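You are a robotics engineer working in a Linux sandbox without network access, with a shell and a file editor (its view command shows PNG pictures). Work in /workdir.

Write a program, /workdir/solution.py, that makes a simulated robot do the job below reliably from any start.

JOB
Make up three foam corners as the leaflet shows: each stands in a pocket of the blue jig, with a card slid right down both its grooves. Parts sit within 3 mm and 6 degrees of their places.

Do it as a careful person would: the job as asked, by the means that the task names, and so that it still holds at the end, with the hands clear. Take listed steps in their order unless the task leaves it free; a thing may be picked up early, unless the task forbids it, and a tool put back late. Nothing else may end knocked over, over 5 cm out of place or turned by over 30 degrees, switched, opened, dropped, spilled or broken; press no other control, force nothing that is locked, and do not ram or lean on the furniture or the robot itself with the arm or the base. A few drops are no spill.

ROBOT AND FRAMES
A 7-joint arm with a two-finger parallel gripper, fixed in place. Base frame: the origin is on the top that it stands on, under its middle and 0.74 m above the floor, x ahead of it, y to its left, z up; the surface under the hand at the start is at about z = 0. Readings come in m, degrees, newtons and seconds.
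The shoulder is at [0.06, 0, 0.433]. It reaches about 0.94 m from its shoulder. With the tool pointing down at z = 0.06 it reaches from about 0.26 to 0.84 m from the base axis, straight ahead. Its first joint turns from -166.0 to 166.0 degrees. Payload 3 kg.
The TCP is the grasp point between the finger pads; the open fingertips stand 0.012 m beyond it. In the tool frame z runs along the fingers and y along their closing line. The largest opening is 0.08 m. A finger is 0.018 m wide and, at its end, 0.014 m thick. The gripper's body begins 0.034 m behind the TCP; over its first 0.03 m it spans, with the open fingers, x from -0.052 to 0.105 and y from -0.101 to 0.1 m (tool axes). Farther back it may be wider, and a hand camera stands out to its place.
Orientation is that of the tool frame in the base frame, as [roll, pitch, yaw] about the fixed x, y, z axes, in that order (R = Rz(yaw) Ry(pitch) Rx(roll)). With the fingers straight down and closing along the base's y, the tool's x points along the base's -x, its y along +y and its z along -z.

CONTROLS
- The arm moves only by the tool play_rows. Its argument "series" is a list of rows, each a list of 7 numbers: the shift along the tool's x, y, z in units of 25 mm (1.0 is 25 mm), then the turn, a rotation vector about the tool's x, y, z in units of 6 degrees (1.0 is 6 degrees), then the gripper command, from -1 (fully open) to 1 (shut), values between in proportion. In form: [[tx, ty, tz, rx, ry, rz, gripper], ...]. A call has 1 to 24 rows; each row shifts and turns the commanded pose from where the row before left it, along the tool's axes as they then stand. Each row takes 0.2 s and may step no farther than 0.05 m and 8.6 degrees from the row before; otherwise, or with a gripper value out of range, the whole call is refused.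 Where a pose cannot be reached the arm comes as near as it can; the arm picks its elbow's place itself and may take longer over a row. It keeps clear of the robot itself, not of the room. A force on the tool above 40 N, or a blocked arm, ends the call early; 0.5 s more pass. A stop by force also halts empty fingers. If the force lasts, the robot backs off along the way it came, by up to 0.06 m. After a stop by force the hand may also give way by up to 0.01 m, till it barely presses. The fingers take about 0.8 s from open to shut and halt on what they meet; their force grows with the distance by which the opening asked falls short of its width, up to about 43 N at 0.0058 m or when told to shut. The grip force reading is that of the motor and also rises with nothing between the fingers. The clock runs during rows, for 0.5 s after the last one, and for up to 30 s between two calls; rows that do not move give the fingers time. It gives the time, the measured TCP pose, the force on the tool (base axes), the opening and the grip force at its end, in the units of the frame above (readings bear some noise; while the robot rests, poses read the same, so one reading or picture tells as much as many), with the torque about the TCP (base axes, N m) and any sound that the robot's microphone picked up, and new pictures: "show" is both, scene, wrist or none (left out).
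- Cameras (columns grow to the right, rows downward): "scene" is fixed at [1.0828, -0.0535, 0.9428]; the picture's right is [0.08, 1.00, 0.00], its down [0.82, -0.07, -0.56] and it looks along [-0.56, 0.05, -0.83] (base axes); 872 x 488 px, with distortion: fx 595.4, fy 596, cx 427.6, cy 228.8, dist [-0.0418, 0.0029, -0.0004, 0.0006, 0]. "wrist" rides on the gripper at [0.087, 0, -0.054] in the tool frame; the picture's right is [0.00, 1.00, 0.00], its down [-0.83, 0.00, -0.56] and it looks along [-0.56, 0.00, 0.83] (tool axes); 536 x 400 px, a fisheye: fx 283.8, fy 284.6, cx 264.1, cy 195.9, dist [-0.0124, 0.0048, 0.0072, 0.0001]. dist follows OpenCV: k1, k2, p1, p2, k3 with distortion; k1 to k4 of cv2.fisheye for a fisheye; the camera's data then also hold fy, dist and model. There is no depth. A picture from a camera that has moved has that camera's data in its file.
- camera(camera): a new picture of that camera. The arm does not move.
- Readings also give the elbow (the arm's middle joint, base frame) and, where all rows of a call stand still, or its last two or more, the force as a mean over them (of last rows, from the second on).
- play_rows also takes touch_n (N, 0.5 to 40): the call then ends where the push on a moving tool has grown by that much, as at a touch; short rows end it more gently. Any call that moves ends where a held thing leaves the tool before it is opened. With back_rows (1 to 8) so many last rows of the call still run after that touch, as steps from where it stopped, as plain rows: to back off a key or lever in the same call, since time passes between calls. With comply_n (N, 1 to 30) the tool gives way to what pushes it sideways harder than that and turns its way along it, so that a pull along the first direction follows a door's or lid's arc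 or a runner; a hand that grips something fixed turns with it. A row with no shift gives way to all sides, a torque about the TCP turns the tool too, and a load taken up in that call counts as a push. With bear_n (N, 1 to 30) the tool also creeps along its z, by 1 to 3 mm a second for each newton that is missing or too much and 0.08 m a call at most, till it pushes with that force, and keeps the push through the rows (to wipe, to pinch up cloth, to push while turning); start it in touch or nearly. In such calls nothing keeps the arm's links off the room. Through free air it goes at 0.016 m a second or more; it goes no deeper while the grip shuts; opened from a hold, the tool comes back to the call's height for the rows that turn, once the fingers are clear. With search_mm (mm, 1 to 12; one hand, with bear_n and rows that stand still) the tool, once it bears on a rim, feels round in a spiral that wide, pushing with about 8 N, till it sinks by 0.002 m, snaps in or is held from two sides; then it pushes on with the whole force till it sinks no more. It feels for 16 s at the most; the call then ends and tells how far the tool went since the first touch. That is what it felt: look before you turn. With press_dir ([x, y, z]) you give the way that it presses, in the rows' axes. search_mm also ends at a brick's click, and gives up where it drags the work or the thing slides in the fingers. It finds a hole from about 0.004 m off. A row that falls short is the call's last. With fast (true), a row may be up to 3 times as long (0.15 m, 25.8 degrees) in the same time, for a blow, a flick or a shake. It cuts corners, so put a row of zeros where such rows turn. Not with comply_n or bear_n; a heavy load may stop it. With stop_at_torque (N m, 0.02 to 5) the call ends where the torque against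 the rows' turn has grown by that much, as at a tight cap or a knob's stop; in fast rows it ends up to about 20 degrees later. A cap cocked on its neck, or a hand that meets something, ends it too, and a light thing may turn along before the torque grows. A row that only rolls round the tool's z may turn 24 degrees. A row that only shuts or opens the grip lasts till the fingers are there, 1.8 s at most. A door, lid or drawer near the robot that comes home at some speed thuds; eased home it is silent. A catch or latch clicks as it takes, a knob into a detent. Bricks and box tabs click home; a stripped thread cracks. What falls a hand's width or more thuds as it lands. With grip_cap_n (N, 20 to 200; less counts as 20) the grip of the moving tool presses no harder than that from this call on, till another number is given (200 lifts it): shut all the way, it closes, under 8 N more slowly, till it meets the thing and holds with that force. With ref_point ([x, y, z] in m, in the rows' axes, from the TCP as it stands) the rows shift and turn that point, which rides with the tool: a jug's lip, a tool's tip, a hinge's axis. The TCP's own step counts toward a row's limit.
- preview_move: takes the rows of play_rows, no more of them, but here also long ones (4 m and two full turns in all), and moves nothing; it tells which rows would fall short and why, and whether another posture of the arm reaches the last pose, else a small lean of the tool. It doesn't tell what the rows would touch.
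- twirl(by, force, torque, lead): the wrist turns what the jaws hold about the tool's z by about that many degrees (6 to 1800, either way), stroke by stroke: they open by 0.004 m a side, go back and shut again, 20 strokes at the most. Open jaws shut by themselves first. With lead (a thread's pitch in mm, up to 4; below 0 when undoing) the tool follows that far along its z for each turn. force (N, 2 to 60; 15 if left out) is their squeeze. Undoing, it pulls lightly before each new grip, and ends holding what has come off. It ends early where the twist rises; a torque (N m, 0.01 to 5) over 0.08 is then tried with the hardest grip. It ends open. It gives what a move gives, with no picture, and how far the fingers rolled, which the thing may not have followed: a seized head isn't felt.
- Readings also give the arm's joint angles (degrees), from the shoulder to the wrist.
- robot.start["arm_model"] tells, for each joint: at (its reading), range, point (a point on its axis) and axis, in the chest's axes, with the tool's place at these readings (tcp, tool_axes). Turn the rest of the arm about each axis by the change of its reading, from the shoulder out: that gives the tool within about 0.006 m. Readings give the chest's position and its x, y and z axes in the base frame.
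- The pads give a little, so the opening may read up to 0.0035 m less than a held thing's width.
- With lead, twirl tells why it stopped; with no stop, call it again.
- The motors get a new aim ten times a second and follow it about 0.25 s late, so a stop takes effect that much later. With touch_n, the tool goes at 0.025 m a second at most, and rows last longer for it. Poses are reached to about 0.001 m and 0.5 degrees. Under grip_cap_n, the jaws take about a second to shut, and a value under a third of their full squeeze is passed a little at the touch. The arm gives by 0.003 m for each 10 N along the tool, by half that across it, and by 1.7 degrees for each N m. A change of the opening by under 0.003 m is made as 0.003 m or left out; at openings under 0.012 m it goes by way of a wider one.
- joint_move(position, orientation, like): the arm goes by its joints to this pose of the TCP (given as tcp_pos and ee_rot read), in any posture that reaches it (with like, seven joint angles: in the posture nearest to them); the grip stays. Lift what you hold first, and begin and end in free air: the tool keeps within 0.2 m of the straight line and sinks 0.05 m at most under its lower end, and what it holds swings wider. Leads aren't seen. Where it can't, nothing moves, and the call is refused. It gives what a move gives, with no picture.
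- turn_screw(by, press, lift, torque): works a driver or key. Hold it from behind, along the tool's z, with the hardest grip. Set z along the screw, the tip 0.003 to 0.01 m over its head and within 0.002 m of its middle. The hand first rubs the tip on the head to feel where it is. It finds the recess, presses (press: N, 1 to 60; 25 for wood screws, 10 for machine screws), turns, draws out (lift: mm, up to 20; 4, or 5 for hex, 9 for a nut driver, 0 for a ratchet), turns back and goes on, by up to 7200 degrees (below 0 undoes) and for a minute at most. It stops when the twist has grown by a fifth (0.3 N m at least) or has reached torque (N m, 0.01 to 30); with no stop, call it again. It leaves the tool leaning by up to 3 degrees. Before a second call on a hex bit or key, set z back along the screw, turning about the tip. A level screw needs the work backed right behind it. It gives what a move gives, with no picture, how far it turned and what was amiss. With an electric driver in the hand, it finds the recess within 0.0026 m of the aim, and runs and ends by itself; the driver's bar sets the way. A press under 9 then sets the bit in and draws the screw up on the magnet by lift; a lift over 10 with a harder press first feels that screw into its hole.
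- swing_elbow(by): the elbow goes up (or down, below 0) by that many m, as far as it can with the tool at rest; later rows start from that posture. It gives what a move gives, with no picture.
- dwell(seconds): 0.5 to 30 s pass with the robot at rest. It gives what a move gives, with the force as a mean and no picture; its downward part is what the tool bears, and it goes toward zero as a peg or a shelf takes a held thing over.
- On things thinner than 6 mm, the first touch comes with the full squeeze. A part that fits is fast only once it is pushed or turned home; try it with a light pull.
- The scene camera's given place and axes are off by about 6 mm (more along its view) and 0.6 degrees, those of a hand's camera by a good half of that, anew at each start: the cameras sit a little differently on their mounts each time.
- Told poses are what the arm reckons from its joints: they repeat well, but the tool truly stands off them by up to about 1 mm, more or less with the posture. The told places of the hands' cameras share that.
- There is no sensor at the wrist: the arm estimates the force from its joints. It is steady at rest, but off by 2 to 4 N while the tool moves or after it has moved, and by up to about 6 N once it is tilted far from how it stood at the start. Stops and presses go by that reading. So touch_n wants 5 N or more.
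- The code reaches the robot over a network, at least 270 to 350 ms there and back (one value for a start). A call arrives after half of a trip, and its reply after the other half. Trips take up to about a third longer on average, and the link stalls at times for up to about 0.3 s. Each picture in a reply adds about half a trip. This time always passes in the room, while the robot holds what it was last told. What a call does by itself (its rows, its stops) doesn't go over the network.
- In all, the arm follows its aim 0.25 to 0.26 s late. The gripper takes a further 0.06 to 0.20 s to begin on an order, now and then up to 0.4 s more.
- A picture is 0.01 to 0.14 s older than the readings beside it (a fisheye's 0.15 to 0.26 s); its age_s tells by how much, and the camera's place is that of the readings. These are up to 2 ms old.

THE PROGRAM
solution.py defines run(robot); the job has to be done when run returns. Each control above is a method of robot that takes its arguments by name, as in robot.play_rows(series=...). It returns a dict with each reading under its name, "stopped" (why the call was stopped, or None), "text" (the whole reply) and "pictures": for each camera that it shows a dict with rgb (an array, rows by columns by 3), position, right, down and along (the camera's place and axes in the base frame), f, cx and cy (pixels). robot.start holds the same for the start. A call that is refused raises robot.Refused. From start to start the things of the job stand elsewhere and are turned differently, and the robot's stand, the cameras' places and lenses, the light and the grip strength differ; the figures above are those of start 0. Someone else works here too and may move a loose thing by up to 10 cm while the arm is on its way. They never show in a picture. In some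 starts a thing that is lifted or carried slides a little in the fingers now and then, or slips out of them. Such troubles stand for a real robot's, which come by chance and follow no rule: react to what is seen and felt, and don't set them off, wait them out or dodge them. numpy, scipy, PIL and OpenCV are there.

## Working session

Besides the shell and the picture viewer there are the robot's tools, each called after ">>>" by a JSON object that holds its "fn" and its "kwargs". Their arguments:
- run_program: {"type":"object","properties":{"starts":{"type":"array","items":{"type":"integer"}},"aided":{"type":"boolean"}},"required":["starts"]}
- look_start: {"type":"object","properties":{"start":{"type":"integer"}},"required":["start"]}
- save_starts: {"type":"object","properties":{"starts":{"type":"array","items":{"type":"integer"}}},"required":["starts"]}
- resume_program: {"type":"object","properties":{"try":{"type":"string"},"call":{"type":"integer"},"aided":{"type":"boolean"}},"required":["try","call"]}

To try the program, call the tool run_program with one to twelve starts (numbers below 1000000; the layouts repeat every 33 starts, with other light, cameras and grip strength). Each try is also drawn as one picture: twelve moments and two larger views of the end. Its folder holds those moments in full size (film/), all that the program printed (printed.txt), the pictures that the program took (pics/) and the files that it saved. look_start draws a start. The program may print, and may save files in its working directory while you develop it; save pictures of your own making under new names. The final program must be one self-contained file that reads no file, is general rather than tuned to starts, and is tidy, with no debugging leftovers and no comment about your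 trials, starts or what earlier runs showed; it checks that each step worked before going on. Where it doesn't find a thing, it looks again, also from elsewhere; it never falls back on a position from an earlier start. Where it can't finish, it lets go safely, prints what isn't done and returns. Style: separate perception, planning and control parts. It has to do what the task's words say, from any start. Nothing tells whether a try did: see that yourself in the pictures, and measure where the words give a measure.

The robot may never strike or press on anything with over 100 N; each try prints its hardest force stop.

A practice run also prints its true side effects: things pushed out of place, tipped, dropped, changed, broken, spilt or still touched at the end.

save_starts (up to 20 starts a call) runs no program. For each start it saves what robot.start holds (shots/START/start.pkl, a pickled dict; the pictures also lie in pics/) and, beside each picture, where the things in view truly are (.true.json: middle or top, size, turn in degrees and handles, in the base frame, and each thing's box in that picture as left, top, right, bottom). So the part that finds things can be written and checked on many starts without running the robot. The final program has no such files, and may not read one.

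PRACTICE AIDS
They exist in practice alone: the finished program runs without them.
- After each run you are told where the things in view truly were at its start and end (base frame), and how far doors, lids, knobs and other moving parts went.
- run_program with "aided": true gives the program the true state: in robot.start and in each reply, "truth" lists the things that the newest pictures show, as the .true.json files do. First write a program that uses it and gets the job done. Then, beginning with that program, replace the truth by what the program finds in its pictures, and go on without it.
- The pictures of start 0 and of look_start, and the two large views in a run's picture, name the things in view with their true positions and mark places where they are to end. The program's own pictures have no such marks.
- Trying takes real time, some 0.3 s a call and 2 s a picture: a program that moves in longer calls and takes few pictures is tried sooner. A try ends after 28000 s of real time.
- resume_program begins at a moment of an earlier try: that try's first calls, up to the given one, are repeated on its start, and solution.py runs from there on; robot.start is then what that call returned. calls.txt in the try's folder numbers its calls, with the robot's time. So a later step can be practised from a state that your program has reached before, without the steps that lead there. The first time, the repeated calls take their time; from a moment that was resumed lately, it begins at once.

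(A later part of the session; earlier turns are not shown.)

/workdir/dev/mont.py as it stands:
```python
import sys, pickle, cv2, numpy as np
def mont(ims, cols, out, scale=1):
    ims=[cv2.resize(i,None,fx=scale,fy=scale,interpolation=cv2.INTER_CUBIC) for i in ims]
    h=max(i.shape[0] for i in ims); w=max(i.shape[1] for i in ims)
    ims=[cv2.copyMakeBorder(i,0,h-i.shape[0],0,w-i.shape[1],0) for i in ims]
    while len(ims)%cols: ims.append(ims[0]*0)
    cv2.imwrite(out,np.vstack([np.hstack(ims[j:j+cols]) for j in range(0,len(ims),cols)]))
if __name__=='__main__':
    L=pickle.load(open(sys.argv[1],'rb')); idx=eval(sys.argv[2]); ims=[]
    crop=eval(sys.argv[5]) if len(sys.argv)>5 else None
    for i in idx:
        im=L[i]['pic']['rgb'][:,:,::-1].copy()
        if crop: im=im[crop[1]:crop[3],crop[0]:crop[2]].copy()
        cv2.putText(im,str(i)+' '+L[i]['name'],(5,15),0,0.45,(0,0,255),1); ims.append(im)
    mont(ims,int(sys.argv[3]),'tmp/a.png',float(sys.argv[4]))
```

```bash
cd /workdir && cat src/f_scout.py src/e_control.py
```

```text
# ======================================================================================
# Tracking
# ======================================================================================

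STRAY_VIEW_HEIGHT = {CARD: 0.21, FOAM: 0.27}
PLACE_TOLERANCE, TURN_TOLERANCE, HEIGHT_TOLERANCE = 2.0 * MM, 3.5, 2.5 * MM  # a little tighter than the job's


class World:
    """What is known of where the things are."""

    def __init__(self):
        self.jig = self.stand = self.stand_home = self.edge = None
        self.obstacles = []  # things that only have to be kept clear of
        self.loose = []  # poses of the corners that stand ready
        self.vacated = []  # poses from which corners were taken
        self.seated = {}  # the pose of the corner in each filled pocket
        self.stocked = set(range(len(SLOTS)))  # slots that hold a card
        self.awkward = []  # slots, once for each time that a card couldn't be stood upright in them
        self.faced = set()  # pairs (pocket, groove) that hold a card
        self.strays = []  # fallen parts that have been found
        self.lost_at = {FOAM: [], CARD: []}  # where such parts were last known to be

    def things(self, *but):
        """The known things as (shape, pose), without those at the given poses."""
        things = [(JIG, self.jig), (STAND, self.stand)]
        things += [(FOAM, pose) for pose in [*self.loose, *self.seated.values()]]
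        things += [(CARD, self.seated[pocket] @ GROOVES[groove]) for pocket, groove in self.faced]
        things += self.strays + self.obstacles
        things += [] if self.stand is None else cards_in(self.stand, self.stocked)
        return [(solid, pose) for solid, pose in things if pose is not None and all(pose is not b for b in but)]

    def apart_from_stand(self):
        """The known things without the stand and the cards."""
        return [thing for thing in self.things(self.stand) if thing[0] is not CARD]

    def jig_load(self):
        return [(FOAM, POCKETS[pocket]) for pocket in self.seated]

    def empty_slots(self):
        return set(range(len(SLOTS))) - self.stocked

    def astray(self, solid):
        """How many cards or corners are neither in the jig nor ready to be picked up."""
        if solid is CARD:
            return len(SLOTS) - len(self.stocked) - len(self.faced)
        return len(POCKETS) - len(self.loose) - len(self.seated)

    def lying(self, solid):
        return [pose for other, pose in self.strays if other is solid]

    def missing(self, solid):
        """Whether such a part is astray and hasn't been found."""
        return self.astray(solid) > len(self.lying(solid))

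    def note(self, solid, pose):
        """Remember where a card or corner lies that is in neither the jig nor the stand."""
        if solid is FOAM and tilt_of(pose) < STANDING:
            self.loose.append(pose)
        else:
            self.strays.append((solid, pose))
            self.lost_at[solid].append(pose)

    def forget(self, pose):
        self.loose = [other for other in self.loose if other is not pose]
        self.strays = [stray for stray in self.strays if stray[1] is not pose]

    def lose(self, solid, pose, shift=0.0):
        """Note that a card or corner isn't where it was taken to be, and has to be looked for round there."""
        self.forget(pose)
        self.lost_at[solid].append(shifted(pose, shift))

    def places_to_search(self, solid):
        """Places that lie well apart: where such a thing was lost, the latest first, and then the landmarks."""
        places = []
        for place in [*self.lost_at[solid][::-1], self.stand, *self.seated.values(), *self.landmarks()]:
            if all(np.linalg.norm((place - other)[:2, 3]) > 0.12 for other in places):
                places.append(place)
        return places

    def faced_at(self, pocket):
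        return {pair for pair in self.faced if pair[0] == pocket}

    def seat(self, pocket):
        return self.jig @ POCKETS[pocket]

    def landmarks(self):
        return [pose for pose in (self.jig, self.stand, *self.loose, *self.vacated) if pose is not None]


class Scout:
    """Moves the hand's camera about to find the things, and notes them in the world."""

    def __init__(self, arm, reach, eyes, world):
        self.arm, self.reach, self.eyes, self.world = arm, reach, eyes, world

    def look_at(self, pose, swing=0, height=SEARCH_HEIGHT, slope=60):
        """A view of a place, along the line from the robot turned by the swing."""
        heading = self.reach.bearing(pose[:3, 3]) + swing
        tool = viewpoint(self.reach, self.eyes.mount, pose[:3, 3], heading, height, slope)
        if height < SEARCH_HEIGHT and gap(whole_hand(tool, self.arm.opening), self.world.obstacles) < 0:
            return self.look_at(pose, swing, SEARCH_HEIGHT, slope)
        self.arm.travel(tool, height)
        return self.eyes.wrist()

    def overviews(self):
        """Views of the whole table from both cameras, with the arm at one place after another."""
        known = self.world.landmarks() or [self.arm.tool]
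        middle = np.mean([self.reach.bearing(pose[:3, 3]) for pose in known])
        for bearing, radius in ((0, 0.6), (35, 0.45), (-35, 0.65), (0, 0.8)):
            place = make_pose(self.reach.shoulder * [1, 1, 0] + turn(UP, middle + bearing)[:, 0] * radius)
            yield self.look_at(place, height=0.42)
            yield self.eyes.scene()

    def seek(self, find, hints, name):
        """Look at each hint, then at whatever the views from elsewhere suggest, till the thing shows clearly."""
        suggested = (pose for view in self.overviews() for pose, merit in find(view, WORKSPACE)[:2] if merit > POSSIBLE)
        tried = []
        for hint in itertools.chain(hints, suggested):
            looks = sum(apart(hint, other)[0] < 0.05 for other in tried)
            if looks < 3 and self.reach.radius(hint) < 1.0:
                tried.append(hint)
                view = self.look_at(hint, (0, 70, -70)[looks])
                clear = [pose for pose, merit in find(view, around(hint, 0.25))
                         if merit > (LIKELY if looks == 2 else SURE)]
                if clear:
                    return clear, view
        raise Trouble(f"{name} is nowhere to be seen")

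    def survey(self):
        """Find the jig, learn from it how the hand's camera sits, and find the stand and the corners."""
        first = self.eyes.scene()
        self.arm.move(at_height(self.arm.aim, max(self.arm.aim[2, 3], SEARCH_HEIGHT)))
        (rough, *_), view = self.seek(self.jigs, [pose for pose, _ in self.jigs(first, WORKSPACE)[:1]], "the jig")
        self.mark_leaflet(itertools.chain([first, view], self.overviews()), rough)
        views, sightings = [], []
        for swing, height in ((-60, 0.26), (20, 0.19), (100, 0.26), (170, 0.19), (-20, 0.26), (60, 0.19)):
            if len(views) < 4:
                axes = turn(UP, self.reach.bearing(rough[:3, 3]) + swing) @ HAND_DOWN
                self.arm.travel(self.reach.kept_out(make_pose([*rough[:2, 3], height], axes)))
                view = self.eyes.wrist()
                for jig, merit in self.jigs(view, around(rough, 0.25))[:1]:
                    if merit > SURE and all(apart(jig, other)[0] < 0.025 for other in sightings[-1:]):
                        views, sightings = views + [view], sightings + [jig]
                    elif merit > SURE:
                        views, sightings, rough = [view], [jig], jig
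        if len(views) < 3:
            raise Trouble("the jig doesn't show from enough sides")
        self.world.jig = self.eyes.calibrate(views, sightings)
        self.world.loose = [pose for pose, merit in self.corners(first, WORKSPACE) if merit > SURE][:len(POCKETS)]
        view = self.find_stand([pose for pose, merit in self.stands(first, WORKSPACE)[:1] if merit > POSSIBLE])
        self.world.stand_home = self.world.stand
        away = away_from_robot(self.reach, self.world.stand)
        self.find_edge(view, make_pose(self.world.stand[:3, 3], np.c_[np.cross(away, UP), away, UP]))

    def mark_leaflet(self, views, jig):
        """Note the leaflet as an obstacle, from the first view that shows it."""
        for view in views:
            leaflet, merit = find_leaflet(view, jig)
            if merit > SURE:
                self.world.obstacles[:] = [(LEAFLET_BERTH, leaflet)]
                return

    def find_edge(self, view, start):
        """Find the table's edge along the y of a pose on the table."""
        for swing in (0, 60, -60, None):
            edge = table_edge(view, start, self.world.things())
            if edge is not None:
                self.world.edge = edge
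                return
            if swing is not None:
                view = self.look_at(start @ make_pose((0, 0.15, 0)), swing)
        raise Trouble("the table's edge doesn't show")

    def jigs(self, view, area):
        return find_things(view, JIGS, area, tries=6 if area is WORKSPACE else 2, load=self.world.jig_load())

    def stands(self, view, area):
        cards = cards_in(np.eye(4), self.world.stocked)
        return find_things(view, STANDS, area, self.world.apart_from_stand(), load=cards)

    def corners(self, view, area):
        return find_things(view, FOAMS, area, self.world.things(*self.world.loose), 16 if area is WORKSPACE else 10)

    def find_stand(self, hints):
        """Find the stand, turned so that its slots keep their numbers; gives the view that shows it."""
        found, view = self.seek(self.stands, hints, "the card stand")
        before, stand = self.world.stand, levelled(found[0])
        if before is not None and apart(before, stand)[1] > 90:
            stand = stand @ level_pose(0, 0, 0, 180)
        self.world.stand = stand
        return view

    def find_jig(self):
        """Find the jig anew, and let the corners in it follow."""
        world = self.world
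        jig = levelled(self.seek(self.jigs, [world.jig], "the jig")[0][0])
        world.seated = {pocket: jig @ inverse(world.jig) @ foam for pocket, foam in world.seated.items()}
        world.jig = jig

    def standing_corners(self):
        """Find loose corners that stand upright; gives those just seen, the nearest first."""
        world = self.world
        try:
            found, _ = self.seek(self.corners, sorted(world.loose, key=self.reach.radius), "a loose corner")
        except Trouble:
            for foam in world.loose:
                world.lose(FOAM, foam)
            return []
        unseen = [pose for pose in world.loose if all(apart(pose, other)[0] > 0.12 for other in found)]
        world.loose = (found + unseen)[:len(POCKETS) - len(world.seated)]
        return sorted(found[:len(world.loose)], key=self.reach.radius)

    def find_corners(self):
        """Find loose corners one after another: one that was lost, those that stand, then any that lie elsewhere."""
        world = self.world
        for place in world.lost_at[FOAM][-1:]:
            if world.astray(FOAM) and (foam := self.find_astray(FOAM, place)) is not None:
                yield foam
        if world.loose or world.missing(FOAM):
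            yield from self.standing_corners()
        for place in world.places_to_search(FOAM):
            likely = world.missing(FOAM) or any(apart(place, foam)[0] < 0.12 for foam in world.lying(FOAM))
            if likely and (foam := self.find_astray(FOAM, place)) is not None:
                yield foam

    def review(self, views, place):
        """Check the stand and the loose parts near a place where something fell; forget parts that aren't there."""
        world = self.world
        if apart(place, world.stand)[0] < 0.2:
            sightings = (self.confirm(view, STAND, world.stand, doubts(4, 0.5, 0.1, 3)) for view in views)
            if (stand := next((pose for pose in sightings if pose is not None), None)) is None:
                self.find_stand([world.stand])
            else:
                world.stand = stand
        for solid, pose in [(FOAM, foam) for foam in world.loose] + world.strays:
            if apart(place, pose)[0] < 0.2:
                world.forget(pose)
                seen, merit, _ = fit_stray(views, solid, pose, world.things())
                if merit > LIKELY:
                    world.note(solid, seen)

    def find_astray(self, solid, place):
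        """Look round a place, from more and more sides, for a stray card or corner; None if none shows."""
        world, views = self.world, []
        place = level_pose(*transform(place, solid.middle)[:2], 0.02)
        nearness = 0.03 if world.missing(solid) else 0.25
        known = [(np.linalg.norm((transform(pose, solid.middle) - place[:3, 3])[:2]), pose)
                 for pose in world.lying(solid)]
        for distance, pose in sorted(known, key=lambda pair: pair[0])[:1]:
            if distance < nearness:
                world.forget(pose)
        for swing in (0, 80, -80, 160, -130, 40):
            views.append(self.look_at(place, swing, STRAY_VIEW_HEIGHT[solid]))
            if len(views) == 3:
                self.review(views, place)
            if len(views) >= 3:
                pose, merit = find_stray(views, solid, around(place, 0.2), world.things())
                if merit > (CERTAIN if solid is FOAM else SURE):
                    break
                if merit > POSSIBLE:
                    place = level_pose(*transform(pose, solid.middle)[:2], 0.02)
        if merit < LIKELY:
            return None
        world.note(solid, pose)
        world.edge = world.edge.extended(views, pose, world.things())
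        return pose

    def confirm(self, view, solid, pose, doubt, held=(), least=LIKELY):
        """The pose of a known thing as a view shows it; None if it isn't there."""
        others, guess = [*self.world.things(pose), *held], pose if solid is FOAM else levelled(pose)
        stages = [(doubt, slide_ranges(2 * doubt[0] / MM, 4)), (doubt * [3, 3, 1, 1, 1, 3], slide_ranges(24, 11, 2.2))]
        pose, merit = locate_by_stages(view, solid, guess, stages, CLEAR, others)
        return pose if merit > least else None

    def inspect(self, pocket):
        """Look into a seated corner; gives its offset from its place and how far each card in it stands proud."""
        world = self.world
        foam = world.seated[pocket]
        facing = yaw_of(foam) + 135 - self.reach.bearing(foam[:3, 3])
        for aside in (0, 25, -25):
            view = self.look_at(shifted(foam, 0.05 * UP), facing + aside, TRAVEL_HEIGHT, 50)
            jig = self.confirm(view, JIG, world.jig, doubts(3, 1, 0.2, 1), least=POSSIBLE)
            if jig is None:
                self.find_jig()
                raise Trouble("the jig wasn't where it had been")
            world.jig, seat = jig, jig @ POCKETS[pocket]
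            foam = world.seated[pocket] = seat @ levelled(inverse(seat) @ foam)
            seen = self.confirm(view, FOAM, foam, doubts(3, 0.2, 0.1, 3))
            if seen is None:
                continue
            offset = step_between(seat, seen)
            prouds = {groove: card_stands_proud(view, seen, groove) if groove_shows(view, seen, groove)
                      else 0.0 if (pocket, groove) in world.faced else None for groove in range(len(GROOVES))}
            faced = {(pocket, groove) for groove, proud in prouds.items()
                     if proud is not None and (abs(proud) < HEIGHT_TOLERANCE or (pocket, groove) in world.faced)}
            if np.abs(offset[:2]).max() < 7 * MM and (faced == world.faced_at(pocket) or aside < 0):
                world.seated[pocket], world.faced = seen, world.faced - world.faced_at(pocket) | faced
                return offset, {groove: prouds[groove] for _, groove in faced}
        world.faced -= world.faced_at(pocket)
        world.lose(FOAM, world.seated.pop(pocket))
        raise Trouble("the corner doesn't stand in its pocket")

# ======================================================================================
# Control
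# ======================================================================================

ROW_SHIFT, ROW_TURN, ROWS_A_CALL, FULL_OPENING = 25 * MM, 6.0, 24, 80 * MM
FOAM_SQUEEZE, CARD_SQUEEZE, TOUCH = 25, 200, 8  # newtons; 200 leaves the grip without a cap


class Arm:
    """Moves the tool through poses and keeps the newest readings."""

    def __init__(self, robot, reach, obstacles):
        self.robot, self.reach, self.obstacles = robot, reach, obstacles
        self._read(robot.start)
        self.aim, self.asked_opening = self.tool, self.opening

    def _read(self, reply):
        self.reply, self.opening = reply, reply["gripper_width"]
        self.tool = make_pose(reply["tcp_pos"], Rotation.from_euler("xyz", reply["ee_rot"], degrees=True).as_matrix())

    def _call(self, control, **arguments):
        try:
            return control(**arguments)
        except self.robot.Refused as refusal:
            raise Trouble(f"the robot refused a call ({refusal})") from None

    def _rows(self, poses):
        grip = float(np.clip(1 - 2 * self.asked_opening / FULL_OPENING, -1, 1))
        return [[*(step[:3] / ROW_SHIFT).tolist(), *(step[3:] / ROW_TURN).tolist(), grip]
                for step in map(step_between, [self.aim] + poses, poses)]

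    def _play(self, poses, **options):
        """Play rows through the poses; gives why that ended early, or None."""
        for first in range(0, len(poses), ROWS_A_CALL):
            part = poses[first:first + ROWS_A_CALL]
            self._read(self._call(self.robot.play_rows, series=self._rows(part), **options))
            distance, angle = apart(part[-1], self.tool)
            if self.reply["stopped"] or distance > 12 * MM or angle > 4 or "out of reach" in self.reply["text"]:
                self.aim = self.tool
                return self.reply["stopped"] or "the arm fell short"
            self.aim = part[-1] @ step_pose(0.3 * step_between(part[-1], self.tool))
        return None

    def move(self, *goals, stride=40 * MM):
        """Go through the poses on straight lines, with a short halt at each."""
        poses = []
        for start, goal in zip((self.aim,) + goals, goals):
            distance, angle = apart(start, goal)
            if distance > 0.05 * MM or angle > 0.05:
                poses += poses[-1:] + self.reach.path(start, goal, stride)
        stop = self._play(poses)
        if stop:
            raise Trouble(stop)

    def travel(self, goal, height=TRAVEL_HEIGHT):
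        """Up to a height that clears the things, across, and down to the goal."""
        above, over = plan_crossing(self.reach, self.aim, goal, height, self.obstacles)
        if self.reach.radius(self.aim) < INNER_RADIUS or self._wound():
            self.move(above)
            self.raise_elbow()
            if self._wound():
                self.straighten()
            above = self.aim
        self.move(above, over, goal)
        self.raise_elbow()

    def feel(self, goal, stride=4 * MM, touch=TOUCH):
        """Creep to a pose; gives how far short of it something stops the tool twice over."""
        short = np.inf
        while True:
            start = self.aim
            stop = self._play(self.reach.path(start, goal, stride), touch_n=touch)
            before, short = short, apart(self.tool, goal)[0]
            if not stop or short < 1.5 * MM or before - short < 2 * MM:
                return short
            self._play([shifted(self.aim, 3 * MM * unit(start[:3, 3] - goal[:3, 3]))])

    def slide(self, way):
        """Creep along a way at the present height, till it ends or something resists."""
        self._play([at_height(pose, self.aim[2, 3]) for pose in way], touch_n=1.5 * TOUCH)

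    def reaches(self, goal):
        """Whether the arm could travel to a pose."""
        over = self.reach.kept_out(at_height(goal, TRAVEL_HEIGHT))
        rows = self._rows(self.reach.path(self.aim, over, 0.2, 30) + [goal])
        return "would fall short" not in self._call(self.robot.preview_move, series=rows)["text"]

    def _wound(self):
        """Whether the upper arm or the forearm has rolled far round, as they do near the robot's body."""
        _, _, upper_arm, _, forearm = self.reply["joint angles"][:5]
        return abs(upper_arm) > 60 or abs(forearm) > 90

    def raise_elbow(self):
        """Swing the elbow back up where it has sunk to one side."""
        _, shoulder, upper_arm = self.reply["joint angles"][:3]
        if abs(upper_arm) > 20 and abs(shoulder) > 5:
            self._read(self._call(self.robot.swing_elbow, by=0.3))

    def straighten(self):
        """Go by the joints to the plain posture, high over the table."""
        pose = self.reach.upright_place(self.aim)
        with contextlib.suppress(Trouble):
            self.move(pose)
        with contextlib.suppress(Trouble):
            self.raise_elbow()
        angles = Rotation.from_matrix(pose[:3, :3]).as_euler("xyz", degrees=True)
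        with contextlib.suppress(self.robot.Refused):
            self._read(self.robot.joint_move(position=pose[:3, 3].tolist(), orientation=angles.tolist(),
                                             like=self.reach.plain_posture(pose).tolist()))
        self.aim = self.tool

    def open(self, width):
        if width != self.asked_opening:
            self.asked_opening = width
            self._play([self.aim] * 2)

    def pinch(self, force):
        self.asked_opening = 0.0
        self._play([self.aim] * 2, grip_cap_n=force)

    def picture(self, camera):
        self._play([self.aim], show=camera)
        return self.reply["pictures"][camera]


class Eyes:
    """Takes pictures, and learns how the hand's camera sits and how it tints them."""

    def __init__(self, arm, start):
        wrist, scene = start["pictures"]["wrist"], start["pictures"]["scene"]
        self.arm = arm
        self.mount, self.mount_error = inverse(arm.tool) @ camera_pose(wrist), None
        self.wrist_casts, self.scene_cast = [colour_cast(wrist["rgb"])], colour_cast(scene["rgb"])

    def wrist(self):
        picture = self.arm.picture("wrist")
        self.wrist_casts.append(colour_cast(picture["rgb"]))
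        tool = make_pose(self.arm.tool[:3, 3], camera_pose(picture)[:3, :3] @ self.mount[:3, :3].T)
        cast = np.median(self.wrist_casts, axis=0)
        return View(picture, cast, tool @ self.mount, self.mount_error, tool, self.arm.opening)

    def scene(self):
        picture = self.arm.picture("scene")
        return View(picture, self.scene_cast, camera_pose(picture), tool=self.arm.tool, opening=self.arm.opening)

    def calibrate(self, views, sightings):
        """Learn the mount's error from views of the jig from several sides; gives the jig's pose."""
        jig, self.mount_error = fit_mount(views, sightings)
        return jig
```

```bash
cd /workdir && cat dev/build.sh && cp -r src tmp/src_ctx15 && dev/build.sh && ls runs | tail -30 && cat runs/063_start125/printed.txt | head -40 && sed -n 1,400p runs/063_start125/calls.txt | sed -n 150,260p | cut -c1-150
```

```text
#!/bin/bash
cd /workdir
if [ "$1" = final ]; then cat src/*.py > solution.py; else cat src/*.py dev/debug.py > solution.py; fi
python3 -c "import ast;ast.parse(open('/workdir/solution.py').read())" && wc -l solution.py
3015 solution.py
057_start22
058_start113
058_start114
058_start115
058_start116
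058_start117
058_start118
058_start119
058_start120
058_start121
058_start122
058_start123
058_start124
059_start121
060_start121
061_start121
062_start121
063_start125
063_start126
063_start127
063_start128
063_start129
063_start130
063_start131
063_start132
063_start133
063_start134
063_start136
063_start142
064_start130
Setback: the card has slid in the fingers.
Setback: stopped in row 16: the held thing left the tool; the commanded pose is now the measured one.
Setback: the corner doesn't go down into its pocket.
Setback: the corner doesn't go down into its pocket.
Setback: the corner doesn't go down into its pocket.
Setback: the corner doesn't go down into its pocket.
Setback: the corner doesn't go down into its pocket.
Setback: the corner doesn't go down into its pocket.
Setback: the corner doesn't go down into its pocket.
Setback: the corner doesn't go down into its pocket.
Setback: the corner doesn't go down into its pocket.
Setback: the corner doesn't go down into its pocket.
Setback: the corner doesn't go down into its pocket.
Setback: the corner doesn't go down into its pocket.
Not done: the corner in pocket 3 isn't made up.
150 321.6 s play_rows
151 325.4 s play_rows
152 326.4 s play_rows
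153 331.1 s play_rows
154 332.1 s play_rows
155 336.7 s play_rows
156 337.7 s play_rows
157 341.2 s play_rows
158 342.2 s play_rows
159 347.9 s play_rows
160 348.9 s play_rows
161 349.9 s play_rows
162 353.2 s play_rows
163 358.9 s play_rows
164 360.5 s play_rows
165 361.5 s play_rows
166 363.1 s play_rows
167 365.7 s play_rows
168 367.3 s play_rows
169 369.0 s play_rows
170 370.4 s play_rows
171 372.2 s play_rows
172 377.8 s play_rows
173 379.8 s play_rows
174 380.8 s play_rows
175 381.8 s play_rows
176 383.4 s play_rows
177 384.4 s play_rows
178 385.8 s play_rows
179 387.6 s play_rows
180 388.6 s play_rows
181 391.2 s play_rows
182 393.9 s play_rows
183 395.2 s play_rows
184 396.6 s play_rows
185 399.3 s play_rows
186 400.3 s play_rows
187 405.2 s play_rows
188 406.2 s play_rows
189 407.4 s play_rows
190 410.6 s play_rows
191 411.6 s play_rows
192 417.3 s play_rows
193 418.3 s play_rows
194 419.3 s play_rows
195 422.2 s play_rows
196 427.8 s play_rows
197 429.7 s play_rows
198 430.7 s play_rows
199 432.5 s play_rows
200 435.1 s play_rows
201 436.7 s play_rows
202 438.1 s play_rows
203 439.9 s play_rows
204 441.3 s play_rows
205 442.4 s swing_elbow
206 446.2 s play_rows
207 447.2 s play_rows
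208 448.2 s play_rows
209 449.6 s play_rows
210 450.6 s play_rows
211 452.0 s play_rows
212 453.8 s play_rows
213 454.8 s play_rows
214 457.2 s play_rows
215 459.6 s play_rows
216 461.0 s play_rows
217 462.4 s play_rows
218 467.4 s play_rows
219 468.4 s play_rows
220 473.0 s play_rows
221 474.0 s play_rows
222 477.4 s play_rows
223 481.4 s play_rows
224 482.4 s play_rows
225 483.9 s play_rows
226 486.4 s play_rows
227 488.1 s play_rows
228 489.9 s play_rows
229 490.9 s play_rows
230 492.3 s play_rows
231 493.3 s play_rows
232 495.6 s play_rows
233 496.7 s play_rows
234 502.7 s play_rows
235 504.5 s play_rows
236 505.6 s play_rows
237 506.6 s play_rows
238 508.6 s play_rows
239 509.6 s play_rows
240 511.5 s play_rows
241 513.2 s play_rows
242 514.3 s play_rows
243 515.6 s play_rows
244 516.6 s play_rows
245 518.8 s play_rows
246 520.2 s play_rows
247 522.0 s play_rows
248 523.0 s play_rows
249 524.0 s play_rows
250 526.0 s play_rows
251 527.0 s play_rows
252 528.9 s play_rows
253 530.5 s play_rows
254 531.5 s play_rows
255 532.9 s play_rows
256 533.9 s play_rows
257 536.1 s play_rows
258 537.5 s play_rows
259 539.3 s play_rows
260 540.3 s play_rows
```

>>> {"fn": "run_program", "kwargs": {"starts": [130], "aided": true}}

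```text
start 130: the program ran to its end; ended at 588 s after 285 calls; force stops 0; side effects: none; picture: runs/065_start130/film.png
truly, at the start (base frame, m): corner jig middle [0.379, 0.317, 0.015], turned -93.0 degrees; grooved foam corner middle [0.808, 0.225, 0.056], turned -176.0 degrees; kraft facing card middle [0.167, 0.344, 0.047], turned 180.0 degrees; kraft facing card middle [0.167, 0.285, 0.047], turned 180.0 degrees; grooved foam corner middle [0.682, 0.227, 0.056], turned -88.0 degrees; kraft facing card middle [0.167, 0.234, 0.047], turned 180.0 degrees; kraft facing card middle [0.083, 0.34, 0.047], turned 180.0 degrees; grooved foam corner middle [0.738, 0.436, 0.054], turned 165.0 degrees; kraft facing card middle [0.083, 0.285, 0.047], turned 180.0 degrees; kraft facing card middle [0.083, 0.23, 0.047], turned 180.0 degrees; corner leaflet middle [0.453, -0.047, 0.133], turned -170.0 degrees; corner board middle [0.745, 0.287, 0.003], turned 180.0 degrees
truly, at the end (base frame, m): corner jig middle [0.379, 0.317, 0.015], turned -93.0 degrees; grooved foam corner middle [0.376, 0.314, 0.064], turned -93.0 degrees; kraft facing card middle [0.405, 0.415, 0.073], turned 86.0 degrees; kraft facing card middle [0.399, 0.302, 0.073], turned 87.0 degrees; grooved foam corner middle [0.382, 0.426, 0.064], turned -93.0 degrees; kraft facing card middle [0.394, 0.188, 0.073], turned 87.0 degrees; kraft facing card middle [0.372, 0.45, 0.073], turned 177.0 degrees; grooved foam corner middle [0.37, 0.2, 0.064], turned -93.0 degrees; kraft facing card middle [0.367, 0.338, 0.073], turned 178.0 degrees; kraft facing card middle [0.361, 0.224, 0.073], turned -3.0 degrees; card stand middle [0.125, 0.287, 0.012], turned -180.0 degrees
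285 Done: three corners are made up.
```

```bash
cd /workdir && ls dev && cat dev/debug.py && cat dev/inject.py && cat dev/tnudge.py && cat dev/lib.py
```

```text
base.py
build.sh
colours.py
debug.py
ed10.py
ed11.py
ed17.py
ed18.py
ed19.py
ed20.py
ed21.py
ed22.py
ed23.py
ev.sh
exp1.py
exp10.py
exp11.py
exp12.py
exp2.py
exp3.py
exp4.py
exp5.py
exp6.py
exp7.py
exp7b.py
exp8.py
exp9.py
fitgeo.py
geo.py
inject.py
lib.py
lint.py
loop.sh
measure.py
mont.py
plinth.py
plinth2.py
rd.py
reach.py
show.py
slides.py
strips.py
sub.py
t1.py
t18.py
t2.py
t3.py
t4.py
t5.py
t6.py
tcard.py
tcard2.py
tcase.py
tcast.py
tedge.py
telbow.py
tfind.py
tflat.py
theld.py
theld2.py
tkraft.py
tkraft2.py
tleaf.py
tleaf2.py
tloop.py
tlow.py
tmap.py
tnip.py
tnudge.py
topen.py
tp.py
tpale.py
tpale2.py
tplan.py
tproud.py
tr.sh
tscoop.py
tscoop2.py
tseq.py
tstray.py
ttip.py
ttumble.py
twhite.py
wb.py


# ---- development tracing
import pickle as _pk, time as _tm, traceback as _tb, sys as _sys
np.set_printoptions(precision=1, suppress=True, linewidth=200)
import builtins as _bi
_TRACE = []; _SAID = []
def print(*a):
    line = ' '.join(str(x) for x in a); _TRACE.append(line)
    if line.startswith(('Setback', 'Not done', 'CRASH', 'Done')) and line not in _SAID[-2:] + [_SAID.append(line)]: _bi.print(_T['n'], line[:1500 if line.startswith('CRASH') else 110])
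_LOG = []; _T = {'truth': None, 'n': 0, 'time': 0}
_NAMES = {id(JIG): 'corner jig', id(FOAM): 'grooved foam corner', id(STAND): 'card stand', id(CARD): 'kraft facing card'}
def _pp(p): return '(%.1f %.1f %.1f y%.1f t%.1f)' % (*(p[:3, 3] * 1e3), yaw_of(p), angle_between(p[:3, 2], UP))
def _vs(solid, pose):
    ts = [t for t in (_T['truth'] or []) if t['name'] == _NAMES.get(id(solid))]
    if not ts: return ''
    c = transform(pose, solid.middle); t = min(ts, key=lambda t: np.linalg.norm(c - t['centre']))
    return ' err %s %.1f' % ((c - t['centre']) * 1e3, (yaw_of(pose) - t['yaw'] + 90) % 180 - 90)
class _Robot:
    def __init__(s, r): s.r = r; s.start = r.start; s.Refused = r.Refused
    def __getattr__(s, name):
        def call(**kw):
            rep = getattr(s.r, name)(**kw); _T['n'] += 1; _T['time'] = rep.get('time', _T['time'])
            if rep.get('truth'): _T['truth'] = rep['truth']
            f = _sys._getframe(1); who = []
            while f and len(who) < 4:
                if not f.f_code.co_name.startswith(('_', '<')): who.append(f.f_code.co_name)
                f = f.f_back
            if 'tcp_pos' in rep:
                extra = [l for l in rep['text'].split('\n') if not l.startswith(('time','tcp_pos','ee_rot','ft_f','torque','gripper_w','grasp_f','joint','elbow','chest','stopped','mean force'))]
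                print('%d %.0fs %s n%d p%s r%s w%.1f F%s q%s %s %s' % (_T['n'], rep['time'], '<'.join(who[:3]), len(kw.get('series', [])), np.array(rep['tcp_pos']) * 1e3, rep['ee_rot'], rep['gripper_width'] * 1e3,
                      rep['ft_force'], np.round(rep['joint angles']).astype(int), 'STOP ' + rep['stopped'][:150] if rep['stopped'] else '', ' | '.join(e[:120] for e in extra if e and 'pics/' not in e and 'picture' not in e)))
            else: print(_T['n'], name, rep['text'][:300])
            return rep
        return call
def _wrap_view(name):
    old = getattr(Eyes, name)
    def new(s):
        v = old(s); v.index = len(_LOG)
        _LOG.append(dict(cam=name, name=_sys._getframe(1).f_code.co_name, pic=s.arm.reply['pictures'][name], cast=v.cast, told=v.told, error=(inverse(v.told) @ v.pose) if v.calibrated else None, tool=v.tool, opening=s.arm.opening, truth=_T['truth'], call=_T['n'], fits=[]))
        print('   VIEW', v.index, name); return v
    setattr(Eyes, name, new)
_wrap_view('wrist'); _wrap_view('scene')
_locate, _find, _fhc, _cal, _pg = locate, find_things, fit_held_card, Eyes.calibrate, plan_grasp
_depth = [0]
def _keep(view, solid, pose, merit, guess=None, others=()):
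    if hasattr(view, 'index'): _LOG[view.index]['fits'].append(dict(name=_NAMES.get(id(solid)), pose=pose, merit=merit, guess=guess, others=[(_NAMES.get(id(s)), p) for s, p in others]))
def locate(view, solid, guess, doubt, others=(), *a, **k):
    pose, merit = _locate(view, solid, guess, doubt, others, *a, **k)
    if not _depth[0]:
        st = step_between(guess, pose); _keep(view, solid, pose, merit, guess, others)
        print('   locate', _NAMES.get(id(solid)), _pp(pose), 'merit %.2f' % merit, 'moved', st[:3] * 1e3, st[3:], _vs(solid, pose))
    return pose, merit
def find_things(view, kind, *a, **k):
    _depth[0] += 1; t = _tm.time(); out = _find(view, kind, *a, **k); _depth[0] -= 1
    for p, m in out[:4 if kind is FOAMS else 2]:
        if m > 0.3: print('   find', _NAMES.get(id(kind.solid)), _pp(p), 'merit %.2f' % m, _vs(kind.solid, p), '%.1fs' % (_tm.time() - t)); _keep(view, kind.solid, p, m)
    return out
def fit_held_card(view, card, *a, **k):
    out = _fhc(view, card, *a, **k)
    if out is None: print('   held card None', _vs(CARD, card)); _keep(view, CARD, card, 0, card)
    else: st = step_between(card, out); print('   held card moved', st[:3] * 1e3, st[3:], _vs(CARD, out)); _keep(view, CARD, out, 1, card)
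    return out
def _calibrate(s, *a):
    jig = _cal(s, *a); st = step_between(np.eye(4), s.mount_error)
    print('   calibrated', st[:3] * 1e3, np.round(st[3:], 2).tolist(), _pp(jig), _vs(JIG, jig)); return jig
Eyes.calibrate = _calibrate
def plan_grasp(reach, foam, *a, **k):
    out = _pg(reach, foam, *a, **k); print('   grasp', out and (out.wall, round(out.cost), out.skew, 'spare %.1f' % (reach.spare(foam @ out.tool) * 1e3))); return out
_insp = Scout.inspect
def _inspect(s, pocket):
    o, p = _insp(s, pocket); print('   OFFSET', pocket, o[:3] * 1e3, o[3:], {g: round(float(v) * 1e3) for g, v in p.items()}); return o, p
Scout.inspect = _inspect
_ins = Job.insist
def _insist(s, step, *a):
    def logged(*a):
        try: return step(*a)
        except Trouble as t:
            if 'left the tool' in str(t) or 'hold nothing' in str(t) or 'slipped' in str(t):
                at = s.arm.tool; print('Setback DROP', 'foam' if s.held is FOAM else 'card', (at[:3, 3] * 1e3).round())
            raise
    return _ins(s, logged, *a)
Job.insist = _insist
_fs = find_stray
def find_stray(views, solid, area, things):
    t = _tm.time(); card, merit = _fs(views, solid, area, things)
    odd = [(np.round(np.array(x['centre']) * 1e3).astype(int).tolist(), x['tilt']) for x in _T['truth'] or [] if x['name'] == _NAMES[id(solid)] and (x['tilt'] > 3 if solid is FOAM else 7 < x['tilt'] < 173)]
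    if card is None: print('   stray None', len(views), odd)
    else:
        for v in views[-3:]: _keep(v, solid, card, merit)
        _c = transform(card, solid.middle) * 1e3; _e = min([np.linalg.norm(_c - o[0]) for o in odd], default=-1)
        print('Done', 'card' if solid is CARD else 'foam', 'v%d/%d %.2f' % (len(views), views[-1].index, merit), _c.round(), 't%.0f n%.0f' % (tilt_of(card), np.degrees(np.arccos(abs(card[2, 1])))), '' if 0 <= _e < 4 else odd)
    return card, merit
_pn = plan_nudge
def plan_nudge(reach, card, futile, edge, things, most):
    t = _tm.time(); out = _pn(reach, card, futile, edge, things, most)
    _LOG[-1]['plan'] = (card, list(futile), dict(edge.__dict__), [(_NAMES.get(id(s)), p) for s, p in things])
    print('Done', out and 'nudge%.0f L%.0f %s > %s %.0f' % (out[1] * 1e3, lean_of(out[0][0]), (out[0][0][:3, 3] * 1e3).round(), (out[0][-1][:2, 3] * 1e3).round(), apart(out[0][0], out[0][-1])[1]), '%.0fs' % (_tm.time() - t)); return out
_sc0 = Job.scoop_card
def _scoop(s, card, way, held):
    if abs(held[2, 2]) < .3: print('Done SIDE')
    print('Done scoop lean %.0f slant %.0f' % (lean_of(way[-1]), angle_between(held[:3, 2], -UP))); return _sc0(s, card, way, held)
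Job.scoop_card = _scoop
_run = run
def run(robot):
    try: _run(_Robot(robot))
    except Exception: print('CRASH', _tb.format_exc())
    _pk.dump(_LOG, open('log.pkl', 'wb')); open('trace.txt', 'w').write('\n'.join(_TRACE) + '\n')
_mr = Job.make_room
def _mr2(s, card):
    out = _mr(s, card); print('Done make_room', out, (s.world.stand[:2, 3] * 1e3).round()); return out
Job.make_room = _mr2


# ---- fault injection: let go of what is carried
import zlib as _zl
_INJ = dict(kind='card', which=(1, 3, 5), rows=(1, 34))
class _Faulty:
    def __init__(s, r):
        s.r = r; s.start = r.start; s.Refused = r.Refused; s.count = 0; s.left = None
        s.rng = np.random.default_rng(_zl.crc32(r.start['pictures']['scene']['rgb'].tobytes()))
    def __getattr__(s, name): return getattr(s.r, name)
    def arm_(s):
        s.count += 1
        if s.count in _INJ['which']: s.left = int(s.rng.integers(*_INJ['rows']))
    def play_rows(s, series, **kw):
        if s.left is not None and series[0][6] < 0.99: s.left = None
        if s.left is None or 'show' in kw or 'touch_n' in kw: return s.r.play_rows(series=series, **kw)
        if s.left >= len(series): s.left -= len(series); return s.r.play_rows(series=series, **kw)
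        k = s.left; s.left = None
        g = 0.75 if _INJ['kind'] == 'card' else -0.4
        rows = [list(r) for r in series[:k]] + [list(r[:6]) + [g] for r in series[k:k + 3]]
        rows = rows[:21] + [[0] * 6 + [g]] * 3
        s.r.play_rows(series=rows, **kw)
        rep = dict(s.r.play_rows(series=[[0] * 6 + [1.0]] * 2)); rep['stopped'] = 'the held thing left the tool (injected)'
        return rep
_F = [None]
_draw = Job.draw_card
def _draw2(s, slot):
    if _INJ['kind'] == 'card' and not _F[0].retrying: _F[0].arm_()
    _F[0].retrying = False
    _draw(s, slot)
Job.draw_card = _draw2
_rs = Job.restock
def _restock(s):
    n = len(s.world.stocked); _rs(s); _F[0].retrying = len(s.world.stocked) > n
    print('Done restock', _F[0].retrying)
Job.restock = _restock
_gc = Job.grip_corner
def _gc2(s, *a):
    out = _gc(s, *a)
    if _INJ['kind'] == 'foam': _F[0].arm_()
    return out
Job.grip_corner = _gc2
_run2 = run
def run(robot):
    _F[0] = _Faulty(robot); _F[0].retrying = False; _run2(_F[0])
exec(open('/workdir/dev/lib.py').read())
import time
def cases(runs):
    for run, st in runs:
        R = Reach(shot(st)); L = load(run, st); last = []
        for i, e in enumerate(L):
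            if 'plan' not in e: continue
            card, futile, ed, things = e['plan']
            c = transform(card, CARD.middle)
            if any(np.linalg.norm(c - l) < 0.02 for l in last): continue
            last.append(c)
            edge = Edge.__new__(Edge); edge.__dict__.update(ed); edge.outline = hull_of(edge.outline)
            yield (run, st, i), R, card, edge, [(SOL[n] if n else LEAFLET_BERTH, p) for n, p in things]
def plot(card, edge, things, way, label):
    c = transform(card, CARD.middle); S = 1.0
    im = np.full((400, 400, 3), 255, np.uint8)
    px = lambda p: np.int32((np.asarray(p)[..., :2] - c[:2]) * [1e3, -1e3] * S + 200)
    cv2.polylines(im, [px(edge.outline)], True, (0, 200, 0)); cv2.polylines(im, [px(transform(edge.pose, [[edge.span[0], 0, 0], [edge.span[1], 0, 0]]))], False, (0, 100, 0), 2)
    for s, p in things:
        for o, *lv in s.prisms: cv2.polylines(im, [cv2.convexHull(px(transform(p, [[*xy, z] for xy in o for z in lv])))], True, (0, 0, 200) if s is CARD else (120, 120, 120))
    cs = transform(card, CARD_OUTLINE); cv2.polylines(im, [px(cs)], True, (0, 140, 255), 2)
    for q in cs: cv2.putText(im, '%.0f' % (q[2] * 1e3), tuple(px(q).tolist()), 0, .4, (0, 0, 0))
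    if way:
        cv2.polylines(im, [px(np.array([w[:3, 3] for w in way[0]]))], False, (255, 0, 0), 2)
        for side in (-1, 1): cv2.polylines(im, [px(transform(way[0][0], [[x * 0.009, side * (way[1] / 2 + y), 0] for x, y in ((-1, 0), (1, 0), (1, .014), (-1, .014))]))], True, (255, 0, 0))
    cv2.putText(im, label, (4, 14), 0, .45, (0, 0, 0)); cv2.rectangle(im, (0, 0), (399, 399), (0, 0, 0)); return im
if __name__ == '__main__':
    ims = []
    for key, R, card, edge, things in cases(eval(sys.argv[1])):
        t0 = time.time(); n = plan_nudge(R, card, [], edge, things, 99); dt = time.time() - t0
        print(key, (transform(card, CARD.middle) * 1e3).round(), 'n%.0f' % np.degrees(np.arccos(abs(card[2, 1]))), 'cards', sum(s is CARD for s, _ in things), n and ('z%.0f' % (n[0][0][2, 3] * 1e3 - 12), n[1], round(apart(n[0][0], n[0][-1])[0] * 1e3), round(apart(n[0][0], n[0][-1])[1])), '%.1fs' % dt)
        ims.append(plot(card, edge, things, n, '%s %s' % (key, n and 'z%.0f' % (n[0][0][2, 3] * 1e3 - 12))))
    for k in range(0, len(ims), 20):
        part = ims[k:k + 20]; part += [np.zeros_like(ims[0])] * (-len(part) % 5)
        cv2.imwrite('/workdir/tmp/n%d.png' % (k // 20), np.vstack([np.hstack(part[j:j + 5]) for j in range(0, len(part), 5)]))
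import glob, os, json, pickle, sys
src=''.join(open(f).read() for f in sorted(glob.glob('/workdir/src/*.py')))
open('/workdir/tmp/built.py','w').write(src)
exec(compile(src,'/workdir/tmp/built.py','exec'))
sys.path.insert(0,'/workdir/dev')
from mont import mont
IDS=sorted(int(x) for x in os.listdir('/workdir/shots') if os.path.exists(f'/workdir/shots/{x}/start.pkl'))
def shot(i): return pickle.load(open(f'/workdir/shots/{i}/start.pkl','rb'))
def truth(i,cam='scene'): return json.load(open(f'/workdir/shots/{i}/pics/000_{cam}.true.json'))['things']
SOL={'corner jig':JIG,'grooved foam corner':FOAM,'card stand':STAND,'kraft facing card':CARD}
def tpose(t): return level_pose(t['centre'][0],t['centre'][1],t['centre'][2]-t['size'][2]/2,t['yaw'])
def draw(view,items,scale=2,crop=None,label='',others=()):
    im=cv2.resize(np.clip(view.image,0,255).astype(np.uint8)[:,:,::-1],None,fx=scale,fy=scale,interpolation=cv2.INTER_CUBIC)
    for k,(s,p) in enumerate(items):
        for u in visible_edges(view,s,p,[o for j,o in enumerate(items) if j!=k]+list(others))[1]:
            cv2.circle(im,tuple(np.round((u+.5)*scale-.5).astype(int)),1 if scale>1.9 else 0,(0,0,255),-1)
    if crop: im=im[int(crop[1]*scale):int(crop[3]*scale),int(crop[0]*scale):int(crop[2]*scale)].copy()
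    cv2.putText(im,str(label),(4,14),0,.5,(0,255,255),1)
    return im
np.set_printoptions(precision=2,suppress=True,linewidth=170)
def load(run, start=""):
    return pickle.load(open(glob.glob(f'/workdir/runs/{run:03d}_start{start if start != "" else "*"}/log.pkl')[0],'rb'))
def lview(e):
    v=View(e['pic'],e['cast'],e['told'],e['error'],e['tool'],e['opening']); return v
def lfits(e): return [(SOL[f['name']],f['pose']) for f in e['fits']]
```

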